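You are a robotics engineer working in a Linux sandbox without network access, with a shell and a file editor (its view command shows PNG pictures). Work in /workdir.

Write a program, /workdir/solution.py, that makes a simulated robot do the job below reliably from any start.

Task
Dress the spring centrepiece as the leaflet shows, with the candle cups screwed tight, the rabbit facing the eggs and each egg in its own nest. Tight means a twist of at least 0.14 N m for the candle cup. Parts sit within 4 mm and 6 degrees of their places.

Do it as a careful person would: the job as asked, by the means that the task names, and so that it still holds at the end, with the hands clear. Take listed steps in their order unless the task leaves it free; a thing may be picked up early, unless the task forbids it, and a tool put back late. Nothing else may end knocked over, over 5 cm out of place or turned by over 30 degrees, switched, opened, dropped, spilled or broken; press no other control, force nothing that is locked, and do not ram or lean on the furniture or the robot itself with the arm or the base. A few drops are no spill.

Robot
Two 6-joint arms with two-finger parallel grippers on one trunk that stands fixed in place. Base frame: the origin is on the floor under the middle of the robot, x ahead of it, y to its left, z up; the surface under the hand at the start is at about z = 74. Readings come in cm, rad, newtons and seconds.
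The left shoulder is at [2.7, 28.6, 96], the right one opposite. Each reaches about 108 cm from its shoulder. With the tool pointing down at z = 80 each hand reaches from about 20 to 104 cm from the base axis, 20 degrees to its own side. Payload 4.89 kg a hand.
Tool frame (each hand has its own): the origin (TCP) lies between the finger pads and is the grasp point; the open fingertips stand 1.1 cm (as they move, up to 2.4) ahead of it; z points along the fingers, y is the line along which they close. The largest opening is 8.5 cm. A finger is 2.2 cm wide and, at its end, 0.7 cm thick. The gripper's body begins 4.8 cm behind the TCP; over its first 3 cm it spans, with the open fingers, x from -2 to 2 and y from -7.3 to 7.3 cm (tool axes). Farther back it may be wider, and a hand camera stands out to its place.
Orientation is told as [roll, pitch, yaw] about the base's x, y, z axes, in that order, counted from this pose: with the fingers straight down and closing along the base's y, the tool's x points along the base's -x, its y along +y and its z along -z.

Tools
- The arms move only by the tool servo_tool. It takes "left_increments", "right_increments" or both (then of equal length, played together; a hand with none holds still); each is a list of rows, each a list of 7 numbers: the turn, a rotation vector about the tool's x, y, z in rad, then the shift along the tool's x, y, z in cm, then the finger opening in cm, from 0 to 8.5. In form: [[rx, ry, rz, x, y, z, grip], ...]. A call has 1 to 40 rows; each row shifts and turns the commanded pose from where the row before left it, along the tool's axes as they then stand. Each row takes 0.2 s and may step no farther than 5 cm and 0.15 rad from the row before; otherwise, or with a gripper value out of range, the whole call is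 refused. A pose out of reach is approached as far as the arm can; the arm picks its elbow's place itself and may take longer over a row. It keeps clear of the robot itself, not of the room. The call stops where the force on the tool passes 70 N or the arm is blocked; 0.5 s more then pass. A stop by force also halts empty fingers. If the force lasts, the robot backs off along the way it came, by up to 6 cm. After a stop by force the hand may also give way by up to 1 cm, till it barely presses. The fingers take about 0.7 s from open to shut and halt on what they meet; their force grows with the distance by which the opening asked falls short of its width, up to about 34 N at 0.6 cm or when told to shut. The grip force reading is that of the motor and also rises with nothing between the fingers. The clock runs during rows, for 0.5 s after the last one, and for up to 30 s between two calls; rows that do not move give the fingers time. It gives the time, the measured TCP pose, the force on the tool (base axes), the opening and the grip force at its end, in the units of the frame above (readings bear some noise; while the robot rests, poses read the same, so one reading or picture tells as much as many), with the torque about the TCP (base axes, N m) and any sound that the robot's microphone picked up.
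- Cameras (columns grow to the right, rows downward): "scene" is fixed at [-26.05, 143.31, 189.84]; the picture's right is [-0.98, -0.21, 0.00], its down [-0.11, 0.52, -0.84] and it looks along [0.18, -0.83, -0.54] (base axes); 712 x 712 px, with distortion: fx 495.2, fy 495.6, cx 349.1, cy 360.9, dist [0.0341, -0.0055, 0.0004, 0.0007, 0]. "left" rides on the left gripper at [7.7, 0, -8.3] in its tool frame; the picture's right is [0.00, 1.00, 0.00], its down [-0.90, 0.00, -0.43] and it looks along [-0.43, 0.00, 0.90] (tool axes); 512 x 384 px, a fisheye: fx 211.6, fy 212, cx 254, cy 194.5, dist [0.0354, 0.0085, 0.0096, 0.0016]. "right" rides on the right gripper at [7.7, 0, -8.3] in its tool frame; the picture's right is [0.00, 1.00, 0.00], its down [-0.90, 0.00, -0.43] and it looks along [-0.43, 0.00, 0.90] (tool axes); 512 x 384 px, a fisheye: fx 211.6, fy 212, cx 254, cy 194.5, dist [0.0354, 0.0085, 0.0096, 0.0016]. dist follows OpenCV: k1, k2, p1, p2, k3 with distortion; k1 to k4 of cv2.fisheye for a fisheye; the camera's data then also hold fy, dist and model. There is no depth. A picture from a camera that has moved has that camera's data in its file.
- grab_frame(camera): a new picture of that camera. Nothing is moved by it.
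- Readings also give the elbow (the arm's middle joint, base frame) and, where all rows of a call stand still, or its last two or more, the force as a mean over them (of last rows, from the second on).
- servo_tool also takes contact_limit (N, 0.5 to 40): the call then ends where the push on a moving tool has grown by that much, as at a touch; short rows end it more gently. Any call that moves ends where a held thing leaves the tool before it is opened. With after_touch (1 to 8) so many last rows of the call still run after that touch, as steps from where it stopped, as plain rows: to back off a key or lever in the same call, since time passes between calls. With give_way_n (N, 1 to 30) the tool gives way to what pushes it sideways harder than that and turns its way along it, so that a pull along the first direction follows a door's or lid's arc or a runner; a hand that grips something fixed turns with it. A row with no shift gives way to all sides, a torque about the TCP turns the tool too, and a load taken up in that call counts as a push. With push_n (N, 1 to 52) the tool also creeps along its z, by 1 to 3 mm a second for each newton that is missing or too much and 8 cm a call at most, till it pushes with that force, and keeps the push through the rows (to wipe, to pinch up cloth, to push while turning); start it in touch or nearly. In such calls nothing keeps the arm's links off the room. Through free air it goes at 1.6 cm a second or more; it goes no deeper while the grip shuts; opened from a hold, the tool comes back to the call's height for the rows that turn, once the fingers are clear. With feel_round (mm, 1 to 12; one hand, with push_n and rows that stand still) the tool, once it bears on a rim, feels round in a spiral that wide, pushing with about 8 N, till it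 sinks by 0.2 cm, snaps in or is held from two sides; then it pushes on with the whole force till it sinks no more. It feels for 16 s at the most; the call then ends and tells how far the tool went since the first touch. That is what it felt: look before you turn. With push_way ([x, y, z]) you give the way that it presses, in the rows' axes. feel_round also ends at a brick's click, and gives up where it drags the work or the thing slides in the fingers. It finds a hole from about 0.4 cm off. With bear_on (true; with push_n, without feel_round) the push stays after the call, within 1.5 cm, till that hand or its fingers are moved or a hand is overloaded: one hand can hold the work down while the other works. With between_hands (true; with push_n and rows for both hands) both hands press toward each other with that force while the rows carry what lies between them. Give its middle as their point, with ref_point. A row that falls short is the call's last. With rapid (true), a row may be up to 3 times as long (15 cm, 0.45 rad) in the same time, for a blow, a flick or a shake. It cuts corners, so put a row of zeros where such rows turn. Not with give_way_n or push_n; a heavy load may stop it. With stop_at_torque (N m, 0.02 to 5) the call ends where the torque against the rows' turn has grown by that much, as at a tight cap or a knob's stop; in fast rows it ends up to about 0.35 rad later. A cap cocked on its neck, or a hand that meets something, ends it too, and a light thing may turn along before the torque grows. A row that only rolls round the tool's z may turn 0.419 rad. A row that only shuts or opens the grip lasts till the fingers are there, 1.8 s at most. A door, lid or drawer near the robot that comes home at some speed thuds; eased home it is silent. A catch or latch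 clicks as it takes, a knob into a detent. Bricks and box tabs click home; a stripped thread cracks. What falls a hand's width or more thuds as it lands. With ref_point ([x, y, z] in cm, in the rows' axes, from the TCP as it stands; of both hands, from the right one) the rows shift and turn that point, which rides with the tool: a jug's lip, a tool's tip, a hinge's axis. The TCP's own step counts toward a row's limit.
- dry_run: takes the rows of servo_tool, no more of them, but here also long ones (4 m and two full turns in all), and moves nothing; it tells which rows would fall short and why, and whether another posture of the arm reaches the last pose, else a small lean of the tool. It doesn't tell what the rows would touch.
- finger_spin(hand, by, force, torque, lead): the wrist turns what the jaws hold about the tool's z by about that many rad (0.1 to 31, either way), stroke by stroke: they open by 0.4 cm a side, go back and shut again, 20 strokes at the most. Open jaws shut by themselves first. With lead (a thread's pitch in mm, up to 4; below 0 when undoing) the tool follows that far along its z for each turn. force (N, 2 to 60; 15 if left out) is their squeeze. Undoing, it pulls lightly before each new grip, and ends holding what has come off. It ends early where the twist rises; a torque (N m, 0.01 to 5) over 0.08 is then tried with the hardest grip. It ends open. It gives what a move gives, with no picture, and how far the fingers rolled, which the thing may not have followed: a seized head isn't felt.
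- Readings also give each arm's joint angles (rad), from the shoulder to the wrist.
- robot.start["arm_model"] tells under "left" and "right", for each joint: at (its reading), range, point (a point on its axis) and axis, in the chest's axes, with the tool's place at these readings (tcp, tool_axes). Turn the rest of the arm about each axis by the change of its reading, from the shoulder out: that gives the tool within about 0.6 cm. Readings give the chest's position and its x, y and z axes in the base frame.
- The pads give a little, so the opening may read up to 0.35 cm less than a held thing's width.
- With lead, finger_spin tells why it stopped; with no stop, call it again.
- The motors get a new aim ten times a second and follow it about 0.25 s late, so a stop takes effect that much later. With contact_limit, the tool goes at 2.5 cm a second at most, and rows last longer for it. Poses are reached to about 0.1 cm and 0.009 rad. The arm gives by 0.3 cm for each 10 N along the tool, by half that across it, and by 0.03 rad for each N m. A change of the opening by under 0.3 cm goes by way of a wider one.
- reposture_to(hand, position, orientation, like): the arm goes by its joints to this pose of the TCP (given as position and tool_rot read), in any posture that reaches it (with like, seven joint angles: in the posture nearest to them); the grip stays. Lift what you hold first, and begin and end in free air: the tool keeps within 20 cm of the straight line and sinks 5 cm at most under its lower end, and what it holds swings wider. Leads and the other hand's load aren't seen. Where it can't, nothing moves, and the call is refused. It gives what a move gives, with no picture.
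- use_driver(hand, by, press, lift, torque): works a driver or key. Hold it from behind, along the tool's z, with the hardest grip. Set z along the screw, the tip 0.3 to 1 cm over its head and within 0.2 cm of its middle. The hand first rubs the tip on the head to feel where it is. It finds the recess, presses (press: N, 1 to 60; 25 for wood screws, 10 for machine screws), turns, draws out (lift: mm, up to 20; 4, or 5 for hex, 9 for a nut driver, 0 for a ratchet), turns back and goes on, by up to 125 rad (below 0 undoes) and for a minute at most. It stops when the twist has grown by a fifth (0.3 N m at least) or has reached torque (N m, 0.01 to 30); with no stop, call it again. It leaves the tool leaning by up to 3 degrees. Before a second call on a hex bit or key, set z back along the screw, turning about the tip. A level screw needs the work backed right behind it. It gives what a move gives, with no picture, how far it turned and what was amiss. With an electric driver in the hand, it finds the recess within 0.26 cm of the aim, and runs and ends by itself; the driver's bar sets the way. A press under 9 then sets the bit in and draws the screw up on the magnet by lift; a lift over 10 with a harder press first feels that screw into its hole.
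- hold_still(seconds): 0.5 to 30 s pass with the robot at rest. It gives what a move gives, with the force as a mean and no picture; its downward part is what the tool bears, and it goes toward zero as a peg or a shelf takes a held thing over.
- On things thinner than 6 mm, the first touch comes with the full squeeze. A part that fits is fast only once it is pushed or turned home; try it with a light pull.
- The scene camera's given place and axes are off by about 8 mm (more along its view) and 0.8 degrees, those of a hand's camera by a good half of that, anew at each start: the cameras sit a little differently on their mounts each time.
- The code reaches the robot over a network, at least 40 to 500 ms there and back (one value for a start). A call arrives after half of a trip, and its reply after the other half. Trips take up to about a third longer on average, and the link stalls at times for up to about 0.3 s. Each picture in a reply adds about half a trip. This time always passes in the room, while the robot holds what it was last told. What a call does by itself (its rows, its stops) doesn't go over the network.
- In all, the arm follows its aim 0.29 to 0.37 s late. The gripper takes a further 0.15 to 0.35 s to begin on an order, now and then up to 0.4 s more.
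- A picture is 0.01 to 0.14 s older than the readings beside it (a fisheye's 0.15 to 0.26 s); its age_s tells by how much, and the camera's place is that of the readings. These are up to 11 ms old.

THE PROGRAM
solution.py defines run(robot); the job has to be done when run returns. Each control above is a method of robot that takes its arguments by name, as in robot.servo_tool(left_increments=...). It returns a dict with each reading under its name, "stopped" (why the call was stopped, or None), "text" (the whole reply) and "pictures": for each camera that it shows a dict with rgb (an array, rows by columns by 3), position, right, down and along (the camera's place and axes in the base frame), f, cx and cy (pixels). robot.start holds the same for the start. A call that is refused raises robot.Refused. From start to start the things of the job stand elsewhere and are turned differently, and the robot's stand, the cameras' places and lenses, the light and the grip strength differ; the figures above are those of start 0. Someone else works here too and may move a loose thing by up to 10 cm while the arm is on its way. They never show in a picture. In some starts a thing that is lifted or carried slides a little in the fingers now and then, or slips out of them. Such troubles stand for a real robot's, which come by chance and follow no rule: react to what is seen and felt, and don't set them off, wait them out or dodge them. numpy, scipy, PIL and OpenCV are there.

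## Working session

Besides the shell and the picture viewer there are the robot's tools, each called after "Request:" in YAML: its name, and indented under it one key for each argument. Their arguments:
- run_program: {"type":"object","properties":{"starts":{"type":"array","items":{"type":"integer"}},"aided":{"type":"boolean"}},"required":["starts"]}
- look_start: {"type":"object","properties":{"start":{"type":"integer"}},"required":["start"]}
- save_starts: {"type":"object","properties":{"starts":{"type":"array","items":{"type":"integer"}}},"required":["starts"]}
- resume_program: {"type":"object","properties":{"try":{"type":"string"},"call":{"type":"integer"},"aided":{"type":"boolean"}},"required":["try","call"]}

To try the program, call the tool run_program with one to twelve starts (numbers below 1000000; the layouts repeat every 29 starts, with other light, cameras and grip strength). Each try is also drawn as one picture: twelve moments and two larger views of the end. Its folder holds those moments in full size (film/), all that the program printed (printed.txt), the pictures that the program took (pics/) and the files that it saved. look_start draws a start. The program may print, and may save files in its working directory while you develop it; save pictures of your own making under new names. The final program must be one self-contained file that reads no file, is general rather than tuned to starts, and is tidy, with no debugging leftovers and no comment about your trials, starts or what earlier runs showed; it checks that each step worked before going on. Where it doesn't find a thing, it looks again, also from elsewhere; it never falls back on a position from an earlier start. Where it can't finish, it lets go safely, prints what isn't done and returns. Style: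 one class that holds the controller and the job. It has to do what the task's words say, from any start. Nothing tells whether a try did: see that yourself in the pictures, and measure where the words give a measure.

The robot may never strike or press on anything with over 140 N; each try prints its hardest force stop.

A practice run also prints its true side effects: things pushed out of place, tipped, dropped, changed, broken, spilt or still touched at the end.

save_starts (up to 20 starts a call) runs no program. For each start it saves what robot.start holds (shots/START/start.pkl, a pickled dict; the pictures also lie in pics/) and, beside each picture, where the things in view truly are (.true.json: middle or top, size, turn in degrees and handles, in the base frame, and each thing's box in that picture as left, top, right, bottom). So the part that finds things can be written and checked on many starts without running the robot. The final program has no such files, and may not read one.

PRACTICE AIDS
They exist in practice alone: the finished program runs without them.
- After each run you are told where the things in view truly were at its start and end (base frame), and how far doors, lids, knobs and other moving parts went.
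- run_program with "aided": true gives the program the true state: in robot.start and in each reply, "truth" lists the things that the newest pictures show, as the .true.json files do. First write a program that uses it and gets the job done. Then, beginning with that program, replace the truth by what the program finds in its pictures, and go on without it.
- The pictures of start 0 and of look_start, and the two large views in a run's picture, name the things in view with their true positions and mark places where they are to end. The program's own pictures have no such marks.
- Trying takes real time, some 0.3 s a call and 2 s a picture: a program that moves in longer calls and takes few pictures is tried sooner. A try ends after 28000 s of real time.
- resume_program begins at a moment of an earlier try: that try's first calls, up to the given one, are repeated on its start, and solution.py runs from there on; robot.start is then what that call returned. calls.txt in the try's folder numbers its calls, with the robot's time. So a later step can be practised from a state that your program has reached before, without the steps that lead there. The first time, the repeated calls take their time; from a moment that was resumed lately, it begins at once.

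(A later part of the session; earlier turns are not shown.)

```bash
cd /workdir && cat src/s_job.py
```

```text
# ---------------------------------------------------------------- the job

# Camera stations of the left hand from the bed's middle (mirrored for the right): ahead, aside, up, yaw and pitch.
WIDE_LOOKS = [(-8, 40, 30, 0, 0), (12, 36, 28, 0, -0.2), (4, 20, 29, -1.57, 0), (-10, 12, 30, 0, 0)]
CLOSE_LOOKS = [(-2, 6, 16, -1.2, 0), (1, 2, 18, 0, 0.2), (-2, -4, 16, 1.2, 0), (-7, 0, 16, 0, -0.4)]
LAST_LOOKS = [(-2, 14, 24, -1.0, 0), (-6, 8, 24, 0, -0.2), (-2, -2, 24, 1.0, 0)]
OPEN = 8.5
HOVER = 2.6
# A candle's end that is more mottled than this has the wick.
WICK = 0.021
# The cups' thread: its pitch in mm, its length in rad, the height of a cup's foot at its end and the twist in N m.
PITCH, THREAD, SCREWED_DOWN, TIGHT = 1.2, 18.5, 2.95, 0.2


class Centrepiece:
    """Drives both arms and dresses the centrepiece. A step that goes wrong raises RuntimeError and is tried again."""

    def __init__(self, robot):
        self.robot = robot
        self.reading = dict(robot.start)
        self.arms = {hand: arm_geometry(robot.start, hand) for hand in HANDS}
        self.aim = {hand: self.tool(hand) for hand in HANDS}
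        self.grip = dict.fromkeys(HANDS, OPEN)
        self.mounts, self.casts = {}, dict.fromkeys(HANDS, np.zeros(3))
        for hand in HANDS:
            picture = robot.start["pictures"][hand]
            camera = frame(picture["position"], np.transpose([picture[axis] for axis in ("right", "down", "along")]))
            self.mounts[hand] = inv(self.tool(hand)) @ camera
        self.height = 74.0
        self.bed = self.table = self.held = self.origin = None
        self.bed_lost = False
        self.solids = [solid(np.eye(4), [20, -200, 0], [200, 200, self.height + 11])]
        self.leaflet = Record(kind=LEAFLET, pose=None)
        self.things = [Record(kind=kind, pose=None, last=None, views=[], place=None, fresh=False, misses=[])
                       for kind, count in STOCK for _ in range(count)]
        self.places = [Record(kind=kind, pose=frame([a, b, kind.seat], yawed(yaw)), mouth=kind.mouth, done=False)
                       for kind, a, b, yaw in STEPS]

    # ------------------------------------------------------------ moving

    def tool(self, hand):
        axes = Rotation.from_euler("xyz", self.reading[hand + "_tool_rot"]).as_matrix()
        return frame(self.reading[hand + "_position"], axes @ DOWN)

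    def call(self, name, **arguments):
        """Use one of the robot's controls, and draw the remembered aims toward where the hands really are."""
        self.reading.update(getattr(self.robot, name)(**arguments))
        for hand in HANDS:
            aim, tool = self.aim[hand], self.tool(hand)
            trust = 1.0 if gap(aim, tool) > 0.2 or twist(aim, tool) > 0.03 else 0.3
            error = inv(aim) @ tool
            self.aim[hand] = nudged(aim, trust * np.r_[error[:3, 3], turn_vector(error[:3, :3])])
        if self.held:
            self.held.thing.pose = self.tool(self.held.hand) @ self.held.pose
            if self.reading[self.held.hand + "_width"] < self.held.width - min(1.0, 0.5 * self.held.width):
                thing, self.held = self.held.thing, None
                self.lose(thing)
                raise RuntimeError(f"the {thing.kind.name} slipped out of the fingers")
        return self.reading["stopped"]

    def play(self, hand, poses, **options):
        """Send a hand through these poses; tells why it was stopped, if it was."""
        for first in range(0, len(poses), 40):
            part = poses[first:first + 40]
            steps = [inv(a) @ b for a, b in zip([self.aim[hand]] + part, part)]
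            rows = [np.r_[turn_vector(step[:3, :3]), step[:3, 3], self.grip[hand]].tolist() for step in steps]
            self.aim[hand] = part[-1]
            if self.call("servo_tool", **{hand + "_increments": rows}, **options):
                break
        return self.reading["stopped"]

    def line(self, hand, corners, step):
        """Poses from the hand's aim through these corners, with a pause at each so that it isn't cut."""
        poses = []
        for a, b in zip([self.aim[hand]] + corners, corners):
            if gap(a, b) > 0.01 or twist(a, b) > 0.001:
                poses += poses[-1:] + between(self.arms[hand], a, b, step)
        return poses or corners[-1:]

    def go(self, hand, corners, step=3.0):
        """Move through free air, and make sure of having arrived."""
        stopped = self.play(hand, self.line(hand, corners, step))
        if stopped or gap(self.tool(hand), corners[-1]) > 1.0:
            self.call("hold_still", seconds=1.0)
            raise RuntimeError(f"the {hand} hand didn't get where it was sent ({stopped or 'it fell short'})")

    def set_grip(self, hand, opening):
        self.grip[hand] = float(opening)
        self.play(hand, [self.aim[hand]])

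    def known(self, without=None):
        return [thing for thing in [self.leaflet] + self.things if thing.pose is not None and thing is not without]

    def scene(self, without=None):
        bed = [] if self.bed is None else [solid(self.bed, [-10.3, -18.3, 0], [10.3, 18.3, BED_TOP])]
        return Record(tree=cKDTree(np.vstack([as_blockers(self.known(without))[:, :3], -UP])), solids=self.solids + bed)

    def bulk(self, hand):
        """Spheres for a hand and for what it holds, in its tool frame."""
        if self.held and self.held.hand == hand:
            cloud = carried(self.held.pose, self.held.thing.kind.cloud[::2])
            return np.vstack([hand_spheres(self.held.width), np.c_[cloud, np.zeros(len(cloud))]])
        return hand_spheres(max(self.grip[hand], self.reading[hand + "_width"]))

    def body(self, hand, poses=None):
        """Spheres for a whole arm at these tool poses, or as it stands."""
        return arm_spheres(self.arms[hand], np.array([self.aim[hand]] if poses is None else poses), self.bulk(hand))

    def arm_is_clear(self, hand, tool, thing):
        return room(self.scene(thing), arm_spheres(self.arms[hand], tool[None], NOTHING))[0] > 0.5

    def route(self, hand, target, others=NOTHING):
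        """A load is carried low; an empty hand stays above anything that may have been put in its way."""
        load = self.held.thing if self.held and self.held.hand == hand else None
        return find_route(self.arms[hand], self.scene(load), self.bulk(hand), self.aim[hand], target,
                          self.height + (0 if load else 14.5), others)

    def travel(self, hand, target, then=()):
        """Go to a pose clear of everything; the other hand makes way, also for the poses that are to follow."""
        other = OTHER[hand]
        busy = self.held and self.held.hand == other
        for _ in range(2):
            corners = self.route(hand, target, self.body(other) if busy else NOTHING)
            if corners is None:
                raise RuntimeError(f"no free way for the {hand} hand")
            if busy or self.make_way(other, self.body(hand, self.line(hand, corners, 4.0) + list(then))):
                return self.go(hand, corners, 2.2 if self.held and not busy else 3.5)
            # The other hand may be hemmed in by this one, which then has to give it room to rise.
            self.make_way(hand, self.body(other, [shifted(self.aim[other], up * UP) for up in (0, 6, 12)]))
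        raise RuntimeError(f"the {other} hand can't make way")

    def make_way(self, hand, spheres):
        """Take a hand out of the way of these spheres, no farther than needed; tells whether it is."""
        if apart(self.body(hand), spheres)[0] > 4:
            return True
        side, scene = SIDE[hand], self.scene()
        spots = [shifted(self.aim[hand], [-back, side * out, up]) for back, out, up in block([0, 10], [12, 24], [4, 12])]
        spots += [pointing([x, side * y, 108]) for x, y in ((40, 45), (40, 60), (26, 68))]
        for spot in sorted(spots, key=lambda spot: gap(spot, self.aim[hand])):
            body = self.body(hand, [spot])
            if posture(self.arms[hand], spot).fine and room(scene, body)[0] > 3 and apart(body, spheres)[0] > 5:
                corners = self.route(hand, spot, self.body(OTHER[hand]))
                if corners:
                    self.go(hand, corners, 3.5)
                    return True
        return False

    # ------------------------------------------------------------ looking

    def view(self, picture, hand, grippers):
        return make_view(picture, hand, self.mounts[hand], self.casts[hand], grippers)

    def look(self, *hands):
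        self.call("hold_still", seconds=0.5)
        grippers = {hand: (self.tool(hand), self.reading[hand + "_width"]) for hand in HANDS}
        return [self.view(self.robot.grab_frame(camera=hand)["pictures"][hand], hand, grippers) for hand in hands]

    def tour(self, stations, offset=0.0):
        """Pictures by each hand from these stations round the bed."""
        views = []
        for hand in HANDS:
            self.grip[hand], side = OPEN, SIDE[hand]
            for ahead, aside, up, yaw, pitch in stations:
                place = self.bed[:3, 3] + [ahead - abs(offset), side * (aside + offset), up]
                self.travel(hand, within_reach(self.arms[hand], pointing(place, side * yaw, pitch)))
                views += self.look(hand)
        return views

    def spot_bed(self, views):
        """The bed's pose from these pictures, or else from other places."""
        for x, y, hand in itertools.product((55, 68), (12, -5), HANDS):
            sightings = [rings for rings in (find_bed(view, self.height) for view in views) if rings]
            if sightings:
                return max(sightings, key=lambda rings: len(rings.numbers)).bed
            self.travel(hand, pointing([x, SIDE[hand] * y, self.height + 31]))
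            views = self.look(hand)
        raise RuntimeError("the bed wasn't found")

    def calibrate_cameras(self):
        """Calibrate both cameras on the bed's rings; gives the pictures that were taken for it."""
        grippers = {hand: (self.tool(hand), OPEN) for hand in HANDS}
        views = [self.view(self.robot.start["pictures"][hand], hand, grippers) for hand in HANDS]
        for offset in (0.0, 2.0, -2.0):
            self.bed = self.spot_bed(views)
            self.leaflet.pose = frame(self.bed[:3, 3] + [12, 0, 0])
            views, mounts, bed = self.tour(WIDE_LOOKS + CLOSE_LOOKS, offset), self.mounts, self.bed
            for reach, turning in ((2.1, 0.036), (0.45, 0.0)):
                mounts, bed, counts = calibrate(views, mounts, bed, reach, turning)
                self.casts = {hand: np.median([view.cast for view in views if view.hand == hand], 0) for hand in HANDS}
                views = [make_view(view.picture, view.hand, mounts[view.hand], self.casts[view.hand], view.grippers)
                         for view in views]
            if min(counts) >= 30:
                self.mounts, self.bed = mounts, bed
                return views
            views = self.look_round(self.bed[:3, 3])
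        raise RuntimeError("the cameras don't show the bed's rings well enough")

    def get_bearings(self):
        """Find the bed, the table, the leaflet and all that lies about."""
        views = self.calibrate_cameras()
        self.height = self.bed[2, 3]
        views = [view for view in views if view.tool[2, 3] > self.height + 22]
        self.table = find_table(views, self.height)
        if self.table is None:
            raise RuntimeError("the table wasn't found")
        self.leaflet.pose = find_leaflet(views, self.bed).pose
        self.find_missing(views, fallen=False)
        self.solids = furniture(self.table) + racks(self.known(), self.height)
        if any(thing.pose is None for thing in self.things if thing.kind.holds):
            self.find_missing(self.tour(WIDE_LOOKS, 5.0), fallen=True)
            self.solids = furniture(self.table) + racks(self.known(), self.height)

    def find_missing(self, views, fallen, near=None):
        """Search these pictures for the things whose whereabouts aren't known, over the table or near a point."""
        (front, right, _), (back, left, _) = self.table
        spots = block(np.arange(front, back, 0.7), np.arange(right, left, 0.7), self.height + np.arange(1, 7.5))
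        behind = carried(inv(self.leaflet.pose), spots)
        spots = spots[(behind[:, 0] < -1) | (np.abs(behind[:, 1]) > 22)]
        if near is not None:
            spots = spots[np.linalg.norm((spots - near)[:, :2], axis=1) < 20]
        on_bed = (np.abs(carried(inv(self.bed), spots)[:, :2]) < [11, 19]).all(1)
        for region in (spots[~on_bed], spots[on_bed & fallen & (spots[:, 2] > self.height + BED_TOP)]):
            proof = evidence(views, region) if len(region) else None
            for kind, _ in STOCK:
                missing = [thing for thing in self.things if thing.kind is kind and thing.pose is None]
                if missing and proof:
                    colour = proof(lambda view: likeness(view, kind.tints[:1]) * over_table(view, self.table, self.leaflet.pose))
                    fits = search(kind, len(missing), fallen or kind is BALL, views, region, colour / 255, self.height,
                                  self.known())
                    for thing, found in zip(missing, fits):
                        thing.pose, thing.views = found.pose, found.views[:2]

    def lose(self, thing):
        """Note that a thing isn't where it was thought to be."""
        if thing.place:
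            thing.place.done = False
        thing.last, thing.pose, thing.place = carried(thing.pose, thing.kind.core), None, None

    def stations(self, point, rises, distances):
        """The hands and their poses in free air from which a camera is aimed at a point."""
        scene, options = self.scene(), []
        for hand in HANDS:
            self.grip[hand] = OPEN
            poses = outlooks(self.mounts[hand], point, rises, distances)
            poses = poses[posture(self.arms[hand], poses).fine]
            options += [(hand, pose) for pose in poses[room(scene, self.body(hand, poses)) > 3]] if len(poses) else []
        return options

    def look_round(self, point):
        """Three pictures of a point from above, each from as far from the others as the hands can get."""
        options, views = self.stations(point, (0.95, 1.2), (28,)), []
        for _ in options[:3]:
            hand, pose = max(options, key=lambda option: min(
                [25] + [gap(option[1] @ self.mounts[option[0]], view.pose) for view in views])
                - 0.15 * gap(option[1], self.aim[option[0]]) - 2 * twist(option[1], self.aim[option[0]]))
            self.travel(hand, pose)
            views += self.look(hand)
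        return views

    def look_for(self, thing):
        """Search for a thing round the spot where it was last, and then all over the table."""
        thing.fresh = True
        if thing.pose is None and thing.last is not None:
            point, thing.last = np.r_[thing.last[:2], self.height + 3], None
< truncated lines 266-451 >
...ind.racked]
        for _ in range(8):
            if cost.min() == np.inf:
                return
            spot, places = spots[cost.argmin()], []
            cost[np.linalg.norm(spots - spot, axis=1) < 9] = np.inf
            for axes in ways:
                pose = frame([*(spot - axes @ kind.middle)[:2], self.height - (kind.corners @ axes[2]).min()], axes)
                places.append(Record(kind=kind, pose=inv(self.bed) @ pose, mouth=pose[2, 3] - self.height))
            yield places

    def plan(self, thing, place):
        """How to take a thing to its place: in one go, by way of a spot that suits better, or from hand to hand."""
        picks, puts = self.rate(thing, thing.pose), self.rate(thing, self.bed @ place.pose)
        best = match_grasps(picks, puts)
        best.place = place
        if best.cost > 7.5 and picks and puts:
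            for number, rests in enumerate(self.resting_places(thing)):
                for rest in (rest for rest in rests if not is_alike(thing.kind, thing.pose, self.bed @ rest.pose)):
                    rated = self.rate(thing, self.bed @ rest.pose)
                    first = match_grasps(picks, rated)
                    first.place, first.cost = rest, first.cost + onward_cost(thing.kind, rated, puts) + 1.5
                    best = first if first.cost < best.cost else best
                if number >= 1 and best.cost < 14:
                    break
        if best.cost == np.inf and picks and thing.kind is FENCE:
            takers = {hand for hand, _ in puts}
            hand, number = min(picks, key=lambda key: picks[key].cost + 5 * (OTHER[key[0]] not in takers))
            best = Record(hand=hand, number=number, pick=picks[hand, number], put=None, place=place, cost=0.0)
        if best.cost == np.inf:
            self.lose(thing)
            raise LookupError(f"no grasp takes the {thing.kind.name} to its place")
        best.hold = thing.kind.holds[best.number]
        return best

    # ------------------------------------------------------------ handling

    def approach(self, thing, plan):
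        """Bring the hand before a thing and look: the tool pose for the grasp, or None if it needs a new plan."""
        hand, kind, before = plan.hand, thing.kind, thing.pose
        self.grip[hand] = min(OPEN, plan.hold.opening + np.clip(plan.pick.room - 0.6, 0, 1.0))
        self.travel(hand, backed(plan.pick.tool, 7), [plan.pick.tool])
        views, blockers = self.look(hand), as_blockers(self.known(thing))
        found = refit(kind, before, views, self.height, blockers)
        if not self.check_neighbours(thing, views):
            return None
        if found.score < 0.45 or np.linalg.norm(carried(found.pose, kind.core) - carried(before, kind.core)) > 1.0:
            self.lose(thing)
            self.look_for(thing)
            return None
        both = refit(kind, found.pose, views + thing.views, self.height, blockers, 0.3)
        thing.pose = both.pose if both.score > found.score - 0.15 else found.pose
        tool = aligned(kind, before, thing.pose) @ inv(before) @ plan.pick.tool
        close = gap(tool, plan.pick.tool) < 0.3 + 0.5 * max(plan.pick.room, 0)
        return tool if close and self.arm_is_clear(hand, tool, thing) else None

    def seize(self, thing, hand, hold, tool):
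        """Go down over a thing, shut the fingers and make sure by their opening that they hold it."""
        opening = self.grip[hand]
        self.play(hand, self.line(hand, [backed(tool, 6), tool], 0.5), contact_limit=6)
        if gap(self.tool(hand), tool) < 0.45:
            self.set_grip(hand, 0)
            width = self.reading[hand + "_width"]
            if abs(width - hold.width) < 0.35 + 0.15 * hold.width:
                pose = inv(self.tool(hand)) @ thing.pose
                pose[1, 3] -= carried(pose, hold.point)[1]
                return Record(hand=hand, thing=thing, pose=pose, width=width, opening=hold.opening)
            self.set_grip(hand, opening)
        self.go(hand, [backed(self.aim[hand], 7)], 1.5)
        raise RuntimeError(f"the fingers missed the {thing.kind.name}")

    def pick(self, thing, plan, tool):
        """Take a thing up, noting the place that it leaves."""
        in_hole = thing.kind.racked and lean(thing.pose) < 0.15
        self.origin = Record(kind=thing.kind, pose=inv(self.bed) @ thing.pose,
                             mouth=thing.pose[2, 3] - self.height + (2 if in_hole else 0))
        self.held = self.seize(thing, plan.hand, plan.hold, tool)
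        for other in self.things:
            other.fresh = False
        self.go(plan.hand, [shifted(self.aim[plan.hand], 2.2 * UP)], 0.6)

    def hand_over(self, place):
        """Pass a fence that lay flat to the other hand, which takes it by its top; gives its grasp for the place."""
        thing, giver, taker = self.held.thing, self.held.hand, OTHER[self.held.hand]
        meeting = find_meeting(self.arms, self.scene(thing), self.held, self.height)
        if meeting is None:
            raise RuntimeError("the hands have no room to pass the fence")
        self.travel(giver, meeting.offer)
        self.watch(taker, [])
        self.fit_held(self.look(*HANDS))
        self.grip[taker] = meeting.hold.opening + 0.6
        self.travel(taker, backed(thing.pose @ meeting.grasp, 7))
        self.fit_held(self.look(*HANDS))
        self.release(1.0, self.seize(thing, taker, meeting.hold, thing.pose @ meeting.grasp))
        grasp = self.rate_held(place)
        if grasp is None:
            raise RuntimeError(f"the {taker} hand doesn't reach the fence's place")
        return grasp

    def rate_held(self, place):
        """The best tool pose that puts the held thing in this place, as it now sits in the fingers."""
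        held = self.held
        hold = Record(tool=inv(held.pose), opening=held.opening, cost=0.0)
        rated = rate_grasps({held.hand: self.arms[held.hand]}, self.scene(held.thing), place.kind, self.bed @ place.pose, [hold])
        return rated.get((held.hand, 0))

    def lower(self, place, tool, touches):
        """Let the held thing down into its place, feeling round wider after each earlier touch; tells if it went in."""
        hand, thing = self.held.hand, self.held.thing
        depth = place.mouth - place.pose[2, 3]
        high = lambda: thing.pose[2, 3] - self.height - place.pose[2, 3]
        press = lambda **options: self.play(hand, [self.aim[hand]] * 4, push_n=8, push_way=(-self.aim[hand][2, :3]).tolist(),
                                            **options)
        way = self.line(hand, [shifted(tool, UP * (depth + 0.8)), shifted(tool, -0.7 * UP)], 0.3)
        if "blocked" in (self.play(hand, way, contact_limit=4) or ""):
            raise RuntimeError(f"the {hand} arm was blocked")
        if touches and max(0.3, depth - 0.45) < high() < depth + 0.9:
            press(feel_round=2.5 + 0.5 * touches)
        if 0.3 < high() < depth - 0.45:
            press(give_way_n=2)
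        aside = np.linalg.norm((thing.pose - self.bed @ place.pose)[:2, 3])
        return high() < max(0.35, depth - 0.6) and aside < 0.7 if depth else high() < 0.8

    def put(self, place, grasp):
        """Carry the held thing over a place, look at it there with both cameras, set it in and let go."""
        hand, thing = self.held.hand, self.held.thing
        rise = UP * (place.mouth - place.pose[2, 3] + HOVER)
        tool, touches = grasp.tool, 0
        self.travel(hand, shifted(tool, rise), [tool, backed(tool, 7)])
        self.watch(OTHER[hand], [tool, backed(tool, 7)])
        for _ in range(6):
            views = self.look(*HANDS)
            self.follow_bed(views)
            if self.bed_lost and place is not self.origin:
                raise RuntimeError("the bed isn't where it was")
            if self.watch(OTHER[hand], [tool, backed(tool, 7)], views):
                views += self.look(OTHER[hand])
            self.fit_held(views)
            before, tool = tool, aligned(thing.kind, thing.pose, self.bed @ place.pose) @ inv(self.held.pose)
            if gap(tool, before) > 0.8 or twist(tool, before) > 0.12 or not self.arm_is_clear(hand, tool, thing):
                grasp = self.rate_held(place)
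                if grasp is None:
                    raise RuntimeError(f"the {thing.kind.name} has slid too far in the fingers")
                tool = grasp.tool
                self.travel(hand, shifted(tool, rise), [tool, backed(tool, 7)])
                self.watch(OTHER[hand], [tool, backed(tool, 7)])
            elif self.lower(place, tool, touches):
                return self.release(grasp.room)
            else:
                touches += 1
                self.go(hand, [shifted(tool, rise)], 0.6)
        raise RuntimeError(f"the {thing.kind.name} didn't go into its place")

    def release(self, spare, taken_over=None):
        """Open the holding fingers, wider if there is room to spare, and draw them back."""
        held, self.held = self.held, taken_over
        self.set_grip(held.hand, min(OPEN, held.opening + np.clip(spare - 0.6, 0, 1.0)))
        self.go(held.hand, [backed(self.aim[held.hand], 7)], 1.2)

    def put_back(self):
        """Put the held thing back where it was, or else on a free spot."""
        for place in itertools.chain([self.origin], *self.resting_places(self.held.thing)):
            grasp = self.rate_held(place)
            if grasp:
                return self.put(place, grasp)

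    def let_go(self):
        """Lower the held thing onto whatever is beneath it, and open the fingers."""
        thing, hand = self.held.thing, self.held.hand
        foot = carried(thing.pose, thing.kind.corners)[:, 2].min()
        self.play(hand, self.line(hand, [shifted(self.aim[hand], UP * (self.height - foot))], 0.4), contact_limit=4)
        self.lose(thing)
        self.release(0.0)

    def spin(self, hand, by):
        """Turn what is between the fingers; tells how far they rolled and whether the twist reached TIGHT."""
        stopped = self.call("finger_spin", hand=hand, by=by, force=15, torque=TIGHT, lead=np.copysign(PITCH, by))
        return abs(self.reading["fingers rolled"]), "torque" in (stopped or "")

    def tighten(self, thing, place):
        """Screw a cup down on its stud; if it binds before the end of the thread, undo it and begin again."""
        upright = [hold for hold in CUP.holds if hold.tool[2, 2] < -0.999][:1]
        rated = rate_grasps(self.arms, self.scene(thing), CUP, self.bed @ place.pose, upright)
        if not rated:
            raise RuntimeError("no hand reaches the candle cup from straight above")
        (hand, _), grasp = min(rated.items(), key=lambda item: item[1].cost + 0.02 * gap(item[1].tool, self.aim[item[0][0]]))
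        self.grip[hand] = 6.5
        self.travel(hand, backed(grasp.tool, 5), [nudged(grasp.tool, [0, 0, 0, 0, 0, k * np.pi / 4]) for k in range(8)])
        self.play(hand, self.line(hand, [grasp.tool], 0.5), contact_limit=6)
        turned = 0.0
        for _ in range(4):
            rolled, tight = self.spin(hand, 24)
            turned += rolled
            if tight and turned > 0.6 * THREAD:
                place.pose = shifted(place.pose, UP * (SCREWED_DOWN - place.pose[2, 3]))
                thing.pose, thing.place, place.done = self.bed @ place.pose, place, True
            elif tight:
                self.spin(hand, -THREAD)
                turned = 0.0
            if place.done or turned > 2.5 * THREAD:
                break
        self.set_grip(hand, 6.5)
        self.go(hand, [shifted(self.aim[hand], 7 * UP)], 1.2)
        if not place.done:
            raise RuntimeError("the candle cup didn't screw down tight")

    # ------------------------------------------------------------ the work

    def attempt(self, step, *arguments):
        """Do a step; if it goes wrong, say why and give the trouble."""
        try:
            step(*arguments)
        except (RuntimeError, LookupError, ValueError, self.robot.Refused) as trouble:
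            print(f"Trouble: {trouble}.")
            return trouble
        return None

    def fill(self, place):
        """One attempt to bring the right thing a step nearer to its place."""
        if self.bed_lost:
            self.move_bed(self.spot_bed(self.look_round(self.bed[:3, 3])))
            self.bed_lost = False
        thing = self.choose(place)
        if thing.kind.tints == ["wax"] and lean(thing.pose) > 0.6:
            thing.pose = max(thing.pose, end_for_end(thing.kind, thing.pose), key=lambda pose: self.wick_mark(thing, pose))
        plan = self.plan(thing, place)
        try:
            tool = self.approach(thing, plan)
            if tool is None:
                return
            self.pick(thing, plan, tool)
            self.put(plan.place, plan.put or self.hand_over(place))
        except (RuntimeError, self.robot.Refused):
            thing.misses.append((plan.hand, plan.number))
            raise
        views = self.look(*HANDS)
        self.follow_bed(views)
        if plan.place is not place:
            found = refit(thing.kind, thing.pose, views, self.height, as_blockers(self.known(thing)), 1.6)
            thing.pose, thing.views = found.pose, views
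        elif not self.inspect(thing, place, views):
            raise RuntimeError(f"the {thing.kind.name} doesn't sit right")
        elif thing.kind is CUP:
            self.tighten(thing, place)
        else:
            thing.place, place.done = place, True

    def dress(self):
        """Fill the open places in the leaflet's order; a candle waits for its cup."""
        for number, place in enumerate(self.places):
            patience = 10 * all(other.done for other in self.places[:number] if gap(other.pose, place.pose) < 2.5)
            while patience > 0 and not place.done:
                patience -= 5 if isinstance(self.attempt(self.fill, place), LookupError) else 1
                for step in (self.put_back, self.let_go):
                    if self.held:
                        self.attempt(step)

    def review(self):
        """Look the work over, and open any place again whose thing no longer sits in it."""
        views = self.tour(LAST_LOOKS)
        for thing in self.things:
            if thing.place and thing.kind is not CUP:
                self.inspect(thing, thing.place, best_views(views, carried(thing.pose, thing.kind.core), 4))

    def run(self):
        if self.attempt(self.get_bearings) is None:
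            for _ in range(3):
                self.dress()
                self.attempt(self.review)
                if all(place.done for place in self.places):
                    break
        for hand in HANDS:
            self.attempt(self.travel, hand, pointing([42, SIDE[hand] * 42, 108]))
        left = [place.kind.name for place in self.places if not place.done]
        print("Not done: " + ", ".join(left) + "." if left else "The centrepiece is dressed.")


def run(robot):
    Centrepiece(robot).run()
```

```bash
cd /workdir && cat src/f_arm.py src/b_things.py && cat dev/hooks.py dev/mk.sh
```

```text
# ---------------------------------------------------------------- reach

def arm_geometry(start, hand):
    """Link lengths of an arm, from the robot's own model of it."""
    model = start["arm_model"][hand]
    joints = np.array(model["point"]) + start["chest position"]
    side, tool_z = np.array(model["axis"][1]), np.array(model["tool_axes"][2])
    wrist_axis = np.array(model["axis"][5])
    wrist = abs((joints[6] - joints[5]) @ wrist_axis)
    centre = joints[6] - tool_z * ((joints[6] - joints[5]) @ tool_z)
    upper, fore = (np.linalg.norm(np.cross(joints[b] - joints[a], side)) for a, b in ((1, 3), (3, 4)))
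    return Record(root=np.r_[joints[0, :2], joints[1, 2]], offset=(centre - joints[0]) @ side, upper=upper, fore=fore,
                  wrist=wrist, tool=(np.array(model["tcp"]) + start["chest position"] - centre) @ tool_z)


def posture(arm, poses):
    """The elbow-up posture for each tool pose: whether it suits the joints and the other shoulder, and its links."""
    poses = np.asarray(poses)
    z = poses[..., :3, 2]
    centre = poses[..., :3, 3] - arm.tool * z
    w = centre - arm.root
    radius = np.hypot(w[..., 0], w[..., 1])
    azimuth = np.arctan2(w[..., 1], w[..., 0]) - np.arcsin(np.clip(arm.offset / radius, -1, 1))
    out = np.stack([np.cos(azimuth), np.sin(azimuth), 0 * azimuth], -1)
    side = np.cross(UP, out)
    link = unit(np.cross(z, side))
    q = w - arm.wrist * link
    ahead = (q * out).sum(-1)
    span = np.hypot(ahead, q[..., 2])
    roll = np.arctan2(-(poses[..., :3, 1] * link).sum(-1), -(poses[..., :3, 0] * link).sum(-1))
    rise = np.arctan2(q[..., 2], ahead) + np.arccos(np.clip(
        (span ** 2 + arm.upper ** 2 - arm.fore ** 2) / (2 * span * arm.upper), -1, 1))
    fold = np.arccos(np.clip((span ** 2 - arm.upper ** 2 - arm.fore ** 2) / (2 * arm.upper * arm.fore), -1, 1))
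    bend = np.pi / 2 - rise + fold + np.arctan2(link[..., 2], (link * out).sum(-1))
    fine = ((span > 24) & (span < arm.upper + arm.fore - 0.9) & (ahead > 14) & (bend < 4.68) & (np.abs(roll) < 2.9)
            & (np.abs((z * side).sum(-1)) < 0.9) & (np.hypot(w[..., 0], centre[..., 1] + arm.root[1]) > 31))
    elbow = arm.root + arm.upper * (np.cos(rise)[..., None] * out + np.sin(rise)[..., None] * UP)
    first = arm.root + q - arm.offset * side
    joints = ([centre, centre - arm.wrist * link] + [first + k * (elbow - first) for k in (0, 0.2, 0.4, 0.6, 0.8, 1)]
              + [elbow + k * (arm.root - elbow) + arm.offset * side for k in (0, 0.22, 0.44)])
    return Record(fine=fine, span=span, roll=roll, yaw=azimuth + roll, joints=np.stack(joints, -2))


def between(arm, a, b, step=3.5, turn_step=0.12):
    """Poses from a (left out) to b on a straight line, rolling the way that the wrist allows."""
    tilts = [swing(-UP, pose[:3, 2]) for pose in (a, b)]
    yaws = []
    for pose, tilt in zip((a, b), tilts):
        near = posture(arm, pose).yaw
        yaws.append(near + wrapped(heading(turn(-tilt) @ pose[:3, :3] @ DOWN) - near))
    turning = np.linalg.norm(tilts[1] - tilts[0]) + abs(yaws[1] - yaws[0])
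    n = int(max(1, np.ceil(gap(a, b) / step), np.ceil(turning / turn_step)))
    mix = lambda u, v, k: u + (v - u) * k / n
    return [frame(mix(a[:3, 3], b[:3, 3], k), turn(mix(*tilts, k)) @ yawed(mix(*yaws, k)) @ DOWN)
            for k in range(1, n + 1)]


# ---------------------------------------------------------------- the things

# Shades of each material from dark to light, as they look when the table's wood has its middle shade.
TINTS = {
    "wood": [(120, 82, 50), (197, 145, 93), (252, 205, 145)],
    "moss": [(75, 90, 35), (135, 153, 65), (190, 205, 100)],
    "paper": [(150, 135, 125), (215, 205, 205), (250, 250, 250)],
    "paint": [(135, 112, 96), (211, 200, 200), (250, 245, 245)],
    "wax": [(140, 108, 82), (238, 212, 188), (255, 250, 235)],
    "brass": [(75, 52, 20), (150, 105, 35), (249, 200, 92), (250, 250, 190), (245, 250, 250)],
    "fur": [(62, 38, 22), (112, 70, 40), (160, 108, 72)],
    "turf": [(70, 66, 42), (139, 133, 99), (138, 160, 115), (66, 78, 50)],
    "bark": [(70, 44, 25), (120, 80, 54)],
    "box": [(28, 36, 16), (62, 82, 30), (100, 130, 68)],
    "leaf": [(45, 54, 20), (100, 105, 41)],
    "carrot": [(115, 48, 16), (190, 95, 42), (250, 150, 85)],
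    "twine": [(85, 65, 45), (165, 130, 92)],
    "pink": [(160, 78, 70), (255, 171, 191)],
    "blue": [(85, 95, 100), (140, 185, 232)],
    "yellow": [(170, 120, 27), (250, 222, 96)],
    "green": [(115, 125, 62), (182, 231, 154)],
}


def skin(pieces, step):
    """Points about a step apart on the faces of these convex pieces."""
    points = []
    for piece in pieces:
        faces = ConvexHull(piece).equations
        nodes = block(*[np.linspace(a, b, int((b - a) / step) + 2) for a, b in zip(piece.min(0), piece.max(0))])
        out = nodes @ faces[:, :3].T + faces[:, 3]
        near = np.abs(out.max(1)) < 0.55 * step
        points.append((nodes - faces[out.argmax(1), :3] * out.max(1)[:, None])[near])
    return np.vstack(points)


def grasps(point, width, backs, tilts, yaws=(0,), skews=(0,), spare=1.0, cost=0.0, blind=0.0):
    """Ways to grip a thing at a point: the TCP stays back from it, and the tool tilts either way from the thing's axis.

    blind is the added cost of the tilts that bring the camera over the thing's top, from where its foot is hidden.
    """
    return [Record(tool=nudged(pointing(point, yaw, np.radians(tilt)), [0, 0, -back, 0, 0, skew]), point=point,
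                   width=width, opening=width + spare, cost=cost + abs(back - backs[0]) + abs(skew) + blind * (0 < tilt < 80))
            for yaw, back, skew, tilt in itertools.product(yaws, backs, skews, sorted({*tilts, *np.negative(tilts)}))]


def make_kind(name, pieces, tints, core, holds=(), turns=24, rims=(), roam=1.2, rests=(), racked=0.0, seat=0.0,
              mouth=BED_TOP, wobble=0.02, play=(0.34, 0.08), crisp=1.0):
    """A kind of thing: convex pieces about its lowest point, with z up as it stands in the bed.

    core is a point well inside its main colour, and roam how far that colour's peak may lie from it. turns tells
    how many turns about z look alike, rims are the rings (radius, height) seen inside its outline from above and
    from below, rests the ways in which it may lie. Its lowest point waits at the height racked, meets its place at
    mouth and ends at seat. wobble is how far a fitted lean may be off, and play how far it may seem shifted and
    turned when it sits in its place. crisp is below 1 if its outline shows less clearly than most.
    """
    corners = np.vstack(pieces)
    middle = (corners.min(0) + corners.max(0)) / 2
    radius = np.linalg.norm(corners - middle, axis=1).max()
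    return Record(name=name, pieces=pieces, tints=tints, core=np.array(core, float), holds=holds, turns=turns,
                  rims=[[lathe([ring]) for ring in rings] for rings in rims], roam=roam, rests=[turn(rest) for rest in rests],
                  racked=racked, seat=seat, mouth=mouth, wobble=wobble, play=np.array(play), crisp=crisp, middle=middle,
                  radius=radius, corners=corners, cloud=skin(pieces, max(0.6, radius / 28)))


def rabbit_pieces():
    pair = lambda x, y, z, radii, pitch: [ovoid([x, s * y, z], radii, pitch) for s in (1, -1)]
    body = [lathe([(2.73, 0), (2.73, 1.17)]), ovoid([-0.94, 0, 3.61], [2.73, 2.21, 2.48]),
            ovoid([0.22, 0, 5.91], [1.67, 1.62, 2.42], 0.1), ovoid([-3.64, 0, 2.42], [0.61, 0.64, 0.66]),
            *pair(-1.12, 1.64, 2.88, [1.92, 1.11, 1.62], 0.05), *pair(1.78, 0.73, 4.68, [0.45, 0.37, 1.37], -0.25)]
    head = [ovoid([0.74, 0, 8.34], [1.79, 1.42, 1.59]), ovoid([2.0, 0, 8.18], [0.89, 0.75, 0.72]),
            *pair(-1.41, 0.92, 8.68, [1.93, 0.47, 0.7], -0.26)]
    return body + [carried(frame([0, -0.08, 0], yawed(0.34)), piece) for piece in head]


def fence_pieces():
    picket = np.vstack([block([-0.4, 0.4], [-0.6, 0.6], [1.6, 6.65]), block([-0.4, 0.4], [0], [7.4])])
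    return ([picket + [0, y, 0] for y in (-4.2, -2.1, 0, 2.1, 4.2)]
            + [block([-0.22, 0.22], [-4.95, 4.95], [z, z + 0.8]) for z in (2.5, 5.0)]
            + [lathe([(0.32, 0), (0.32, 1.7)], 12) + [0, y, 0] for y in (-4.2, 4.2)])


def leaflet_pieces():
    side = lambda corners: np.array([(x, y, z) for x, z in corners for y in np.linspace(-20.8, 20.8, 3)])
    return [side([(0, 0), (0.3, 0), (15.1, 26.2), (15.4, 26.2)]), side([(0.3, 0), (7.5, 12.5), (18.8, 0)])]


def candle(name, height):
    holds = (grasps([0, 0, height - 2.5], 4.0, (0, 1.2), TILTS + (90,))
             + grasps([0, 0, 2.5], 4.0, (1.2,), (90, 120, 135), cost=1.0))
    return make_kind(name, [lathe([(2.0, 0), (2.0, height)])], ["wax"], [0, 0, height / 2], holds, roam=2.0,
                     rests=[LYING, [0, 0.8, 0]], seat=4.67, mouth=6.15)


def egg(colour):
    profile = [(0.57, 0), (1.04, 0.3), (1.47, 0.8), (1.63, 1.4), (1.68, 2), (1.63, 2.6), (1.48, 3.2), (1.22, 3.8),
               (0.87, 4.3), (0.38, 4.6), (0.05, 4.7)]
    holds = (grasps([0, 0, 2.1], 3.35, (1.65, 1.3), TILTS + (90, 115))
             + grasps([0, 0, 2.2], 3.55, (1.5,), (70, 90, 110), skews=(0.5, -0.5)))
    return make_kind(colour + " egg", [lathe(profile)], [colour], [0, 0, 2.2], holds, rests=[[0, 1.74, 0], [0, 1.0, 0]],
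                     seat=1.7, wobble=0.08, play=(0.45, 0.12))


LYING, TILTS = [0, np.pi / 2, 0], (0, 15, 30, 45, 57, 70)
TALL, SHORT = candle("tall candle", 10.5), candle("short candle", 7.0)
GREEN, YELLOW, BLUE, PINK = (egg(colour) for colour in ("green", "yellow", "blue", "pink"))
BALL = make_kind("boxwood ball", [ovoid([0, 0, 5.8], 1.85), lathe([(0.4, 0), (0.4, 4.2)], 12)], ["box", "bark"], [0, 0, 5.8],
                 grasps([0, 0, 5.8], 3.6, (1.2, 1.55), (0, 20, 35, 45, 55, 70, 90, 120), blind=0.6)
                 + grasps([0, 0, 5.8], 3.6, (1.4,), (70, 90), skews=(0.6, -0.6))
                 + grasps([0, 0, 5.8], 3.6, (1.8,), (90,), skews=(0, 0.3, -0.3), spare=0.7, cost=3.0)
                 + grasps([0, 0, 2.6], 0.8, (1.5, 1.95), (90,), spare=0.7, cost=1.5)
                 + grasps([0, 0, 1.2], 0.8, (1.5,), (115, 135), cost=3.0),
                 roam=0.8, rests=[[0, tilt, 0] for tilt in (1.57, 0.75, 1.3, 1.85, 2.35)], racked=0.8, seat=1.0,
                 play=(0.45, 0.09))
CARROT = make_kind("carrot", [lathe([(0.3, 0), (0.69, 2), (0.85, 3.5), (0.91, 4.4), (0.78, 5.0)], 16),
                              lathe([(0.25, 5), (0.58, 7.35)], 12)], ["carrot", "leaf"], [0, 0, 3.7],
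                   grasps([0, 0, 4.3], 1.8, (1.1, 1.9, 2.15), TILTS + (90,)), rests=[[0, 1.42, 0]], racked=0.8, seat=1.0)
CUP = make_kind("candle cup", [lathe([(2.4, 1.35), (2.53, 1.6), (2.53, 3.2)]), lathe([(1.45, 0), (1.45, 0.4), (0.8, 1.35)])],
                ["brass"], [0, 0, 2.2],
                grasps([0, 0, 2.4], 5.0, (0.45, 1.2), TILTS) + grasps([0, 0, 1.75], 5.0, (1.5,), (135, 147)),
                rims=[[(2.53, 3.2), (2.13, 3.1), (2.13, 1.77)], [(1.45, 0), (0.38, 0)]], roam=1.6,
                rests=[[0, 0.9, 0], LYING], seat=3.33, mouth=4.1, wobble=0.04, play=(0.4, 0.12), crisp=0.82)
RABBIT = make_kind("rabbit", rabbit_pieces(), ["fur", "turf"], [-0.4, 0, 4.8],
                   grasps([0.6, 0, 6.2], 3.35, (1.2,), (0, 15, 30, 45), (0, np.pi), spare=2.4)
                   + grasps([-0.7, 0, 4.3], 5.8, (1.4,), (30, 45, 60, 90), (np.pi / 2, -np.pi / 2), spare=1.8, cost=2.0)
                   + grasps([0, 0, 0.6], 5.45, (1.3,), (90, 110), (1.1, 1.57, 2.0), cost=3.0),
                   turns=1, roam=2.0, rests=[[1.64, 0.52, 0], [-1.65, 0.36, 0], [0.94, -1.28, 0], LYING], seat=2.03,
                   play=(0.34, 0.055))
FENCE = make_kind("fence", fence_pieces(), ["paint"], [0, 0, 4.5],
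                  grasps([0, 0, 5.5], 0.8, (0.5, 1.5), (0, 15, 30, 45), (np.pi / 2,), spare=1.2)
                  + grasps([0, 2.1, 5.5], 0.8, (0.8,), (0, 15), (np.pi / 2, -np.pi / 2), spare=1.2, cost=1.0)
                  + grasps([0, 2.4, 4.5], 5.8, (1.6,), (90,), skews=(np.pi / 2, -np.pi / 2)),
                  turns=2, roam=3.6, rests=[[0, tilt, 0] for tilt in (1.57, 0.5, 1.2, 1.95)], racked=1.0, seat=1.2)
SPOOL = make_kind("spool", [lathe([(3.2, 0), (4.0, 1.2), (4.0, 5.8), (3.2, 7.0)])], ["twine"], [0, 0, 3.5], roam=2.0,
                  crisp=0.8)
LEAFLET = make_kind("leaflet", leaflet_pieces(), ["paper"], [3, 0, 4], turns=1)

# The leaflet's steps in their order: what goes where on the bed (ahead of its middle, to the left) and facing how.
STEPS = [(CUP, 2.4, -7.8, 0), (CUP, 2.4, 7.8, 0),
         (FENCE, 7.88, -11, 0), (FENCE, 7.88, 0, 0), (FENCE, 7.88, 11, 0),
         (RABBIT, 2.18, 0, np.pi),
         (CARROT, -2.0, 12.2, 0), (CARROT, -2.81, 6.25, 0), (CARROT, -2.81, -6.25, 0), (CARROT, -2.0, -12.2, 0),
         (BALL, 3.49, 14.9, 0), (BALL, 3.49, -14.9, 0), (BALL, -6.6, 14.9, 0), (BALL, -6.6, -14.9, 0),
         (GREEN, -6.6, -9.39, 0), (YELLOW, -6.6, -3.12, 0), (BLUE, -6.6, 3.12, 0), (PINK, -6.6, 9.39, 0),
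         (SHORT, 2.4, -7.8, 0), (TALL, 2.4, 7.8, 0)]
STOCK = [(SPOOL, 1), (CARROT, 4), (BALL, 4), (GREEN, 1), (YELLOW, 1), (BLUE, 1), (PINK, 1), (FENCE, 3), (RABBIT, 1),
         (TALL, 1), (SHORT, 1), (CUP, 2)]




# ================================================================ development only
import pickle, time, traceback, resource
np.set_printoptions(precision=2, suppress=True, linewidth=200)
_log = open('log.txt', 'w'); _crops = []; _records = []
def say(*a): print(*a, file=_log, flush=True)
def _crop(v, kind, pose, label, size=150):
    c=carried(pose,kind.middle); e=v.pose[:3,3]; l=unit(c-e); half=kind.radius+1.2
    r=unit(np.cross(l,UP+[.01,0,0])); dn=np.cross(l,r)
    g=grid(*[np.linspace(-half,half,size)]*2); im=np.ascontiguousarray(sample(v.rgb,project(v,c+g[...,:1]*dn+g[...,1:]*r)))
    pts,n=outline(kind,pose,e,.3); q=e+(pts-e)*(np.linalg.norm(c-e)/((pts-e)@l))[:,None]-c
    for a in q: cv2.circle(im,(int(round((a@r/half+1)*(size-1)/2)),int(round((a@dn/half+1)*(size-1)/2))),0,(0,255,255),-1)
    cv2.putText(im,label,(1,10),0,.36,(255,255,0),1); _crops.append(im)
def _sheet():
    for k in range(0,len(_crops),70):
        ims=_crops[k:k+70]
        while len(ims)%10: ims.append(ims[0]*0)
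        cv2.imwrite(f'sheet{k//70}.jpg',np.vstack([np.hstack(ims[i:i+10]) for i in range(0,len(ims),10)])[...,::-1])
    pickle.dump(_records,open('records.pkl','wb'))
_fit=fit; _last=[None]
def fit(*a,**k):
    _last[0]=_fit(*a,**k); return _last[0]
def _err(kind,pose,goal):
    i=aligned(kind,pose,goal); return '%s %s'%(carried(pose,kind.core)-carried(i,kind.core),np.round(np.degrees(turn_vector(pose[:3,:3]@i[:3,:3].T)),1))
class Dev(Centrepiece):
    n=0
    def at(self): return '[%d %.0f]'%(self.n,self.reading['t'])
    def call(self,name,**k):
        self.n+=1
        try: return super().call(name,**k)
        except self.robot.Refused as e: say(self.at(),'REFUSED',name,e); raise
        finally:
            r=self.reading; o={a:b for a,b in k.items() if 'incr' not in a and a not in('seconds','push_way')}
            h=k.get('hand') or ('left' if 'left_increments' in k else 'right')
            snd=[l for l in r.get('text','').split('\n') if 'sound' in l.lower() or 'heard' in l.lower()]
            if (r['stopped'] and not ('contact_limit' in o and o['contact_limit']==4 and 'as much as was asked' in r['stopped'])) or name=='finger_spin' or 'push_n' in o or snd:
                say(self.at(),'  ',name,h,o,r['stopped'],r[h+'_wrist_force'],r[h+'_width'],r.get('fingers rolled') if name=='finger_spin' else '',self.tool(h)[:3,3],snd or '')
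    def play(self,hand,poses,**o):
        r=super().play(hand,poses,**o)
        if not o and gap(self.tool(hand),poses[-1])>1:
            say(self.at(),'SHORT',hand,poses[-1][:3,3],poses[-1][:3,2],self.tool(hand)[:3,3],self.tool(hand)[:3,2],self.reading[hand+'_joint angles'],self.tool(OTHER[hand])[:3,3],self.reading['text'][:400].replace('\n',' | '))
            pickle.dump((hand,poses,dict(self.aim)),open('short%d.pkl'%self.n,'wb'))
        return r
    def look(self,*hands):
        vs=super().look(*hands)
        for v in vs:
            self.n+=1; v.n=self.n
            _records.append(dict(n=self.n,aim=dict(self.aim),grip=dict(self.grip),table=self.table,hand=v.hand,pose=v.pose,grippers=v.grippers,bed=self.bed,mount=self.mounts[v.hand],things=[(t.kind.name,t.pose) for t in self.known()],held=self.held and self.held.thing.kind.name))
        return vs
    def get_bearings(self):
        super().get_bearings()
        say(self.at(),'bed',self.bed[:3,3],'%.2f'%np.degrees(heading(self.bed)),'missing',[t.kind.name for t in self.things if t.pose is None],'cpu %.0f'%time.process_time())
        for t in self.things:
            if t.pose is not None: _crop(t.views[0],t.kind,t.pose,t.kind.name)
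    def find_missing(self,views,fallen,near=None):
        m=[t for t in self.things if t.pose is None]; super().find_missing(views,fallen,near)
        if fallen:
            for t in m:
                say(self.at(),'SEARCH',t.kind.name,near,None if t.pose is None else (carried(t.pose,t.kind.core),round(np.degrees(lean(t.pose)))))
                if t.pose is not None: _crop(t.views[0],t.kind,t.pose,'%d found'%self.n)
    def plan(self,thing,place):
        p=super().plan(thing,place); tl=lambda T:np.degrees(np.arccos(min(1,-T[2,2])))
        say(self.at(),'PLAN',thing.kind.name,thing.pose[:3,3],'lean %.0f'%np.degrees(lean(thing.pose)),p.hand,'RELAY' if p.place is not place else '',p.place.pose[:3,3],'cost %.1f tilt %.0f %.0f room %.1f %.1f'%(p.cost,tl(p.pick.tool),tl((p.put or p.pick).tool),p.pick.room,(p.put or p.pick).room),'cpu %.0f'%time.process_time())
        return p
    def approach(self,thing,plan):
        b=thing.pose; look=self.look; seen=[]
        self.look=lambda *h:(seen.extend(look(*h)),seen[-len(h):])[1]
        try: r=super().approach(thing,plan)
        finally: del self.look
        say(self.at(),'  near %.2f'%_last[0].score,None if thing.pose is None else _err(thing.kind,thing.pose,b),'' if r is not None else 'AGAIN')
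        _crop(seen[0],thing.kind,thing.pose if len(seen)==1 else b,'%d near'%seen[0].n)
        return r
    def pick(self,thing,plan,tool):
        super().pick(thing,plan,tool); say(self.at(),'  width',self.held.width,self.reading[plan.hand+'_width'])
    def hand_over(self,place):
        say(self.at(),'  HAND OVER from',self.held.hand); self.note=''; r=super().hand_over(place); say(self.at(),'  HAND OVER done',self.held.width,self.reading['left_wrist_force'],self.reading['right_wrist_force']); return r
    def follow_bed(self,views):
        b=self.bed; super().follow_bed(views)
        self.note='bed %s %s'%((inv(b)@self.bed)[:2,3],'LOST' if self.bed_lost else '')
    def check_neighbours(self,thing,views):
        r=super().check_neighbours(thing,views)
        if not r: say(self.at(),'  NEIGHBOUR moved')
        return r
    def attempt(self,step,*a):
        r=super().attempt(step,*a)
        if r is not None: say(self.at(),'TROUBLE',step.__name__,repr(r))
        return r
    def review(self):
        say(self.at(),'REVIEW'); super().review()
    def lose(self,thing):
        say(self.at(),'  lose',thing.kind.name,thing.pose[:3,3]); super().lose(thing)
    def fit_held(self,views):
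        t=self.held.thing; b=t.pose; f=super().fit_held(views)
        say(self.at(),'  held %.2f/%.1f'%(f.score,f.shown),_err(t.kind,t.pose,b),self.note)
        for v in views: _crop(v,t.kind,t.pose,'%d held %.2f'%(v.n,f.score))
        return f
    def lower(self,place,tool,feel):
        t=self.held.thing; h=self.held.hand; r=super().lower(place,tool,feel)
        say(self.at(),'  lower',r if r else 'FAILED',(inv(self.bed)@t.pose)[:3,3]-place.pose[:3,3],self.reading[h+'_wrist_force'])
        return r
    def measure(self,thing,place,views):
        f=super().measure(thing,place,views)
        say(self.at(),'  inspect',thing.kind.name,f.good if f.good else 'FAILED','%.2f/%.1f'%(f.score,f.shown),_err(thing.kind,f.pose,self.bed@place.pose))
        for v in views[:1 if thing.place and f.good else 2]: _crop(v,thing.kind,f.pose,'%d in %.2f'%(getattr(v,'n',0),f.score))
        return f
    def fill(self,place):
        if LIMIT and self.n>LIMIT: raise KeyboardInterrupt
        super().fill(place)
def run(robot):
    d=Dev(robot)
    try: PREPARE(d); d.run()
    except KeyboardInterrupt: print('limit')
    except Exception: traceback.print_exc(); say(traceback.format_exc())
    finally:
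        _sheet(); print(d.at(),'cpu %.0f mem %d'%(time.process_time(),resource.getrusage(0).ru_maxrss/1024))
LIMIT=1100
PREPARE=lambda d:None
#!/bin/bash
cd /workdir
if [ "$1" = final ]; then cat src/*.py > solution.py; else cat src/*.py dev/hooks.py $1 > solution.py; fi
python -m py_compile solution.py && wc -l solution.py
```

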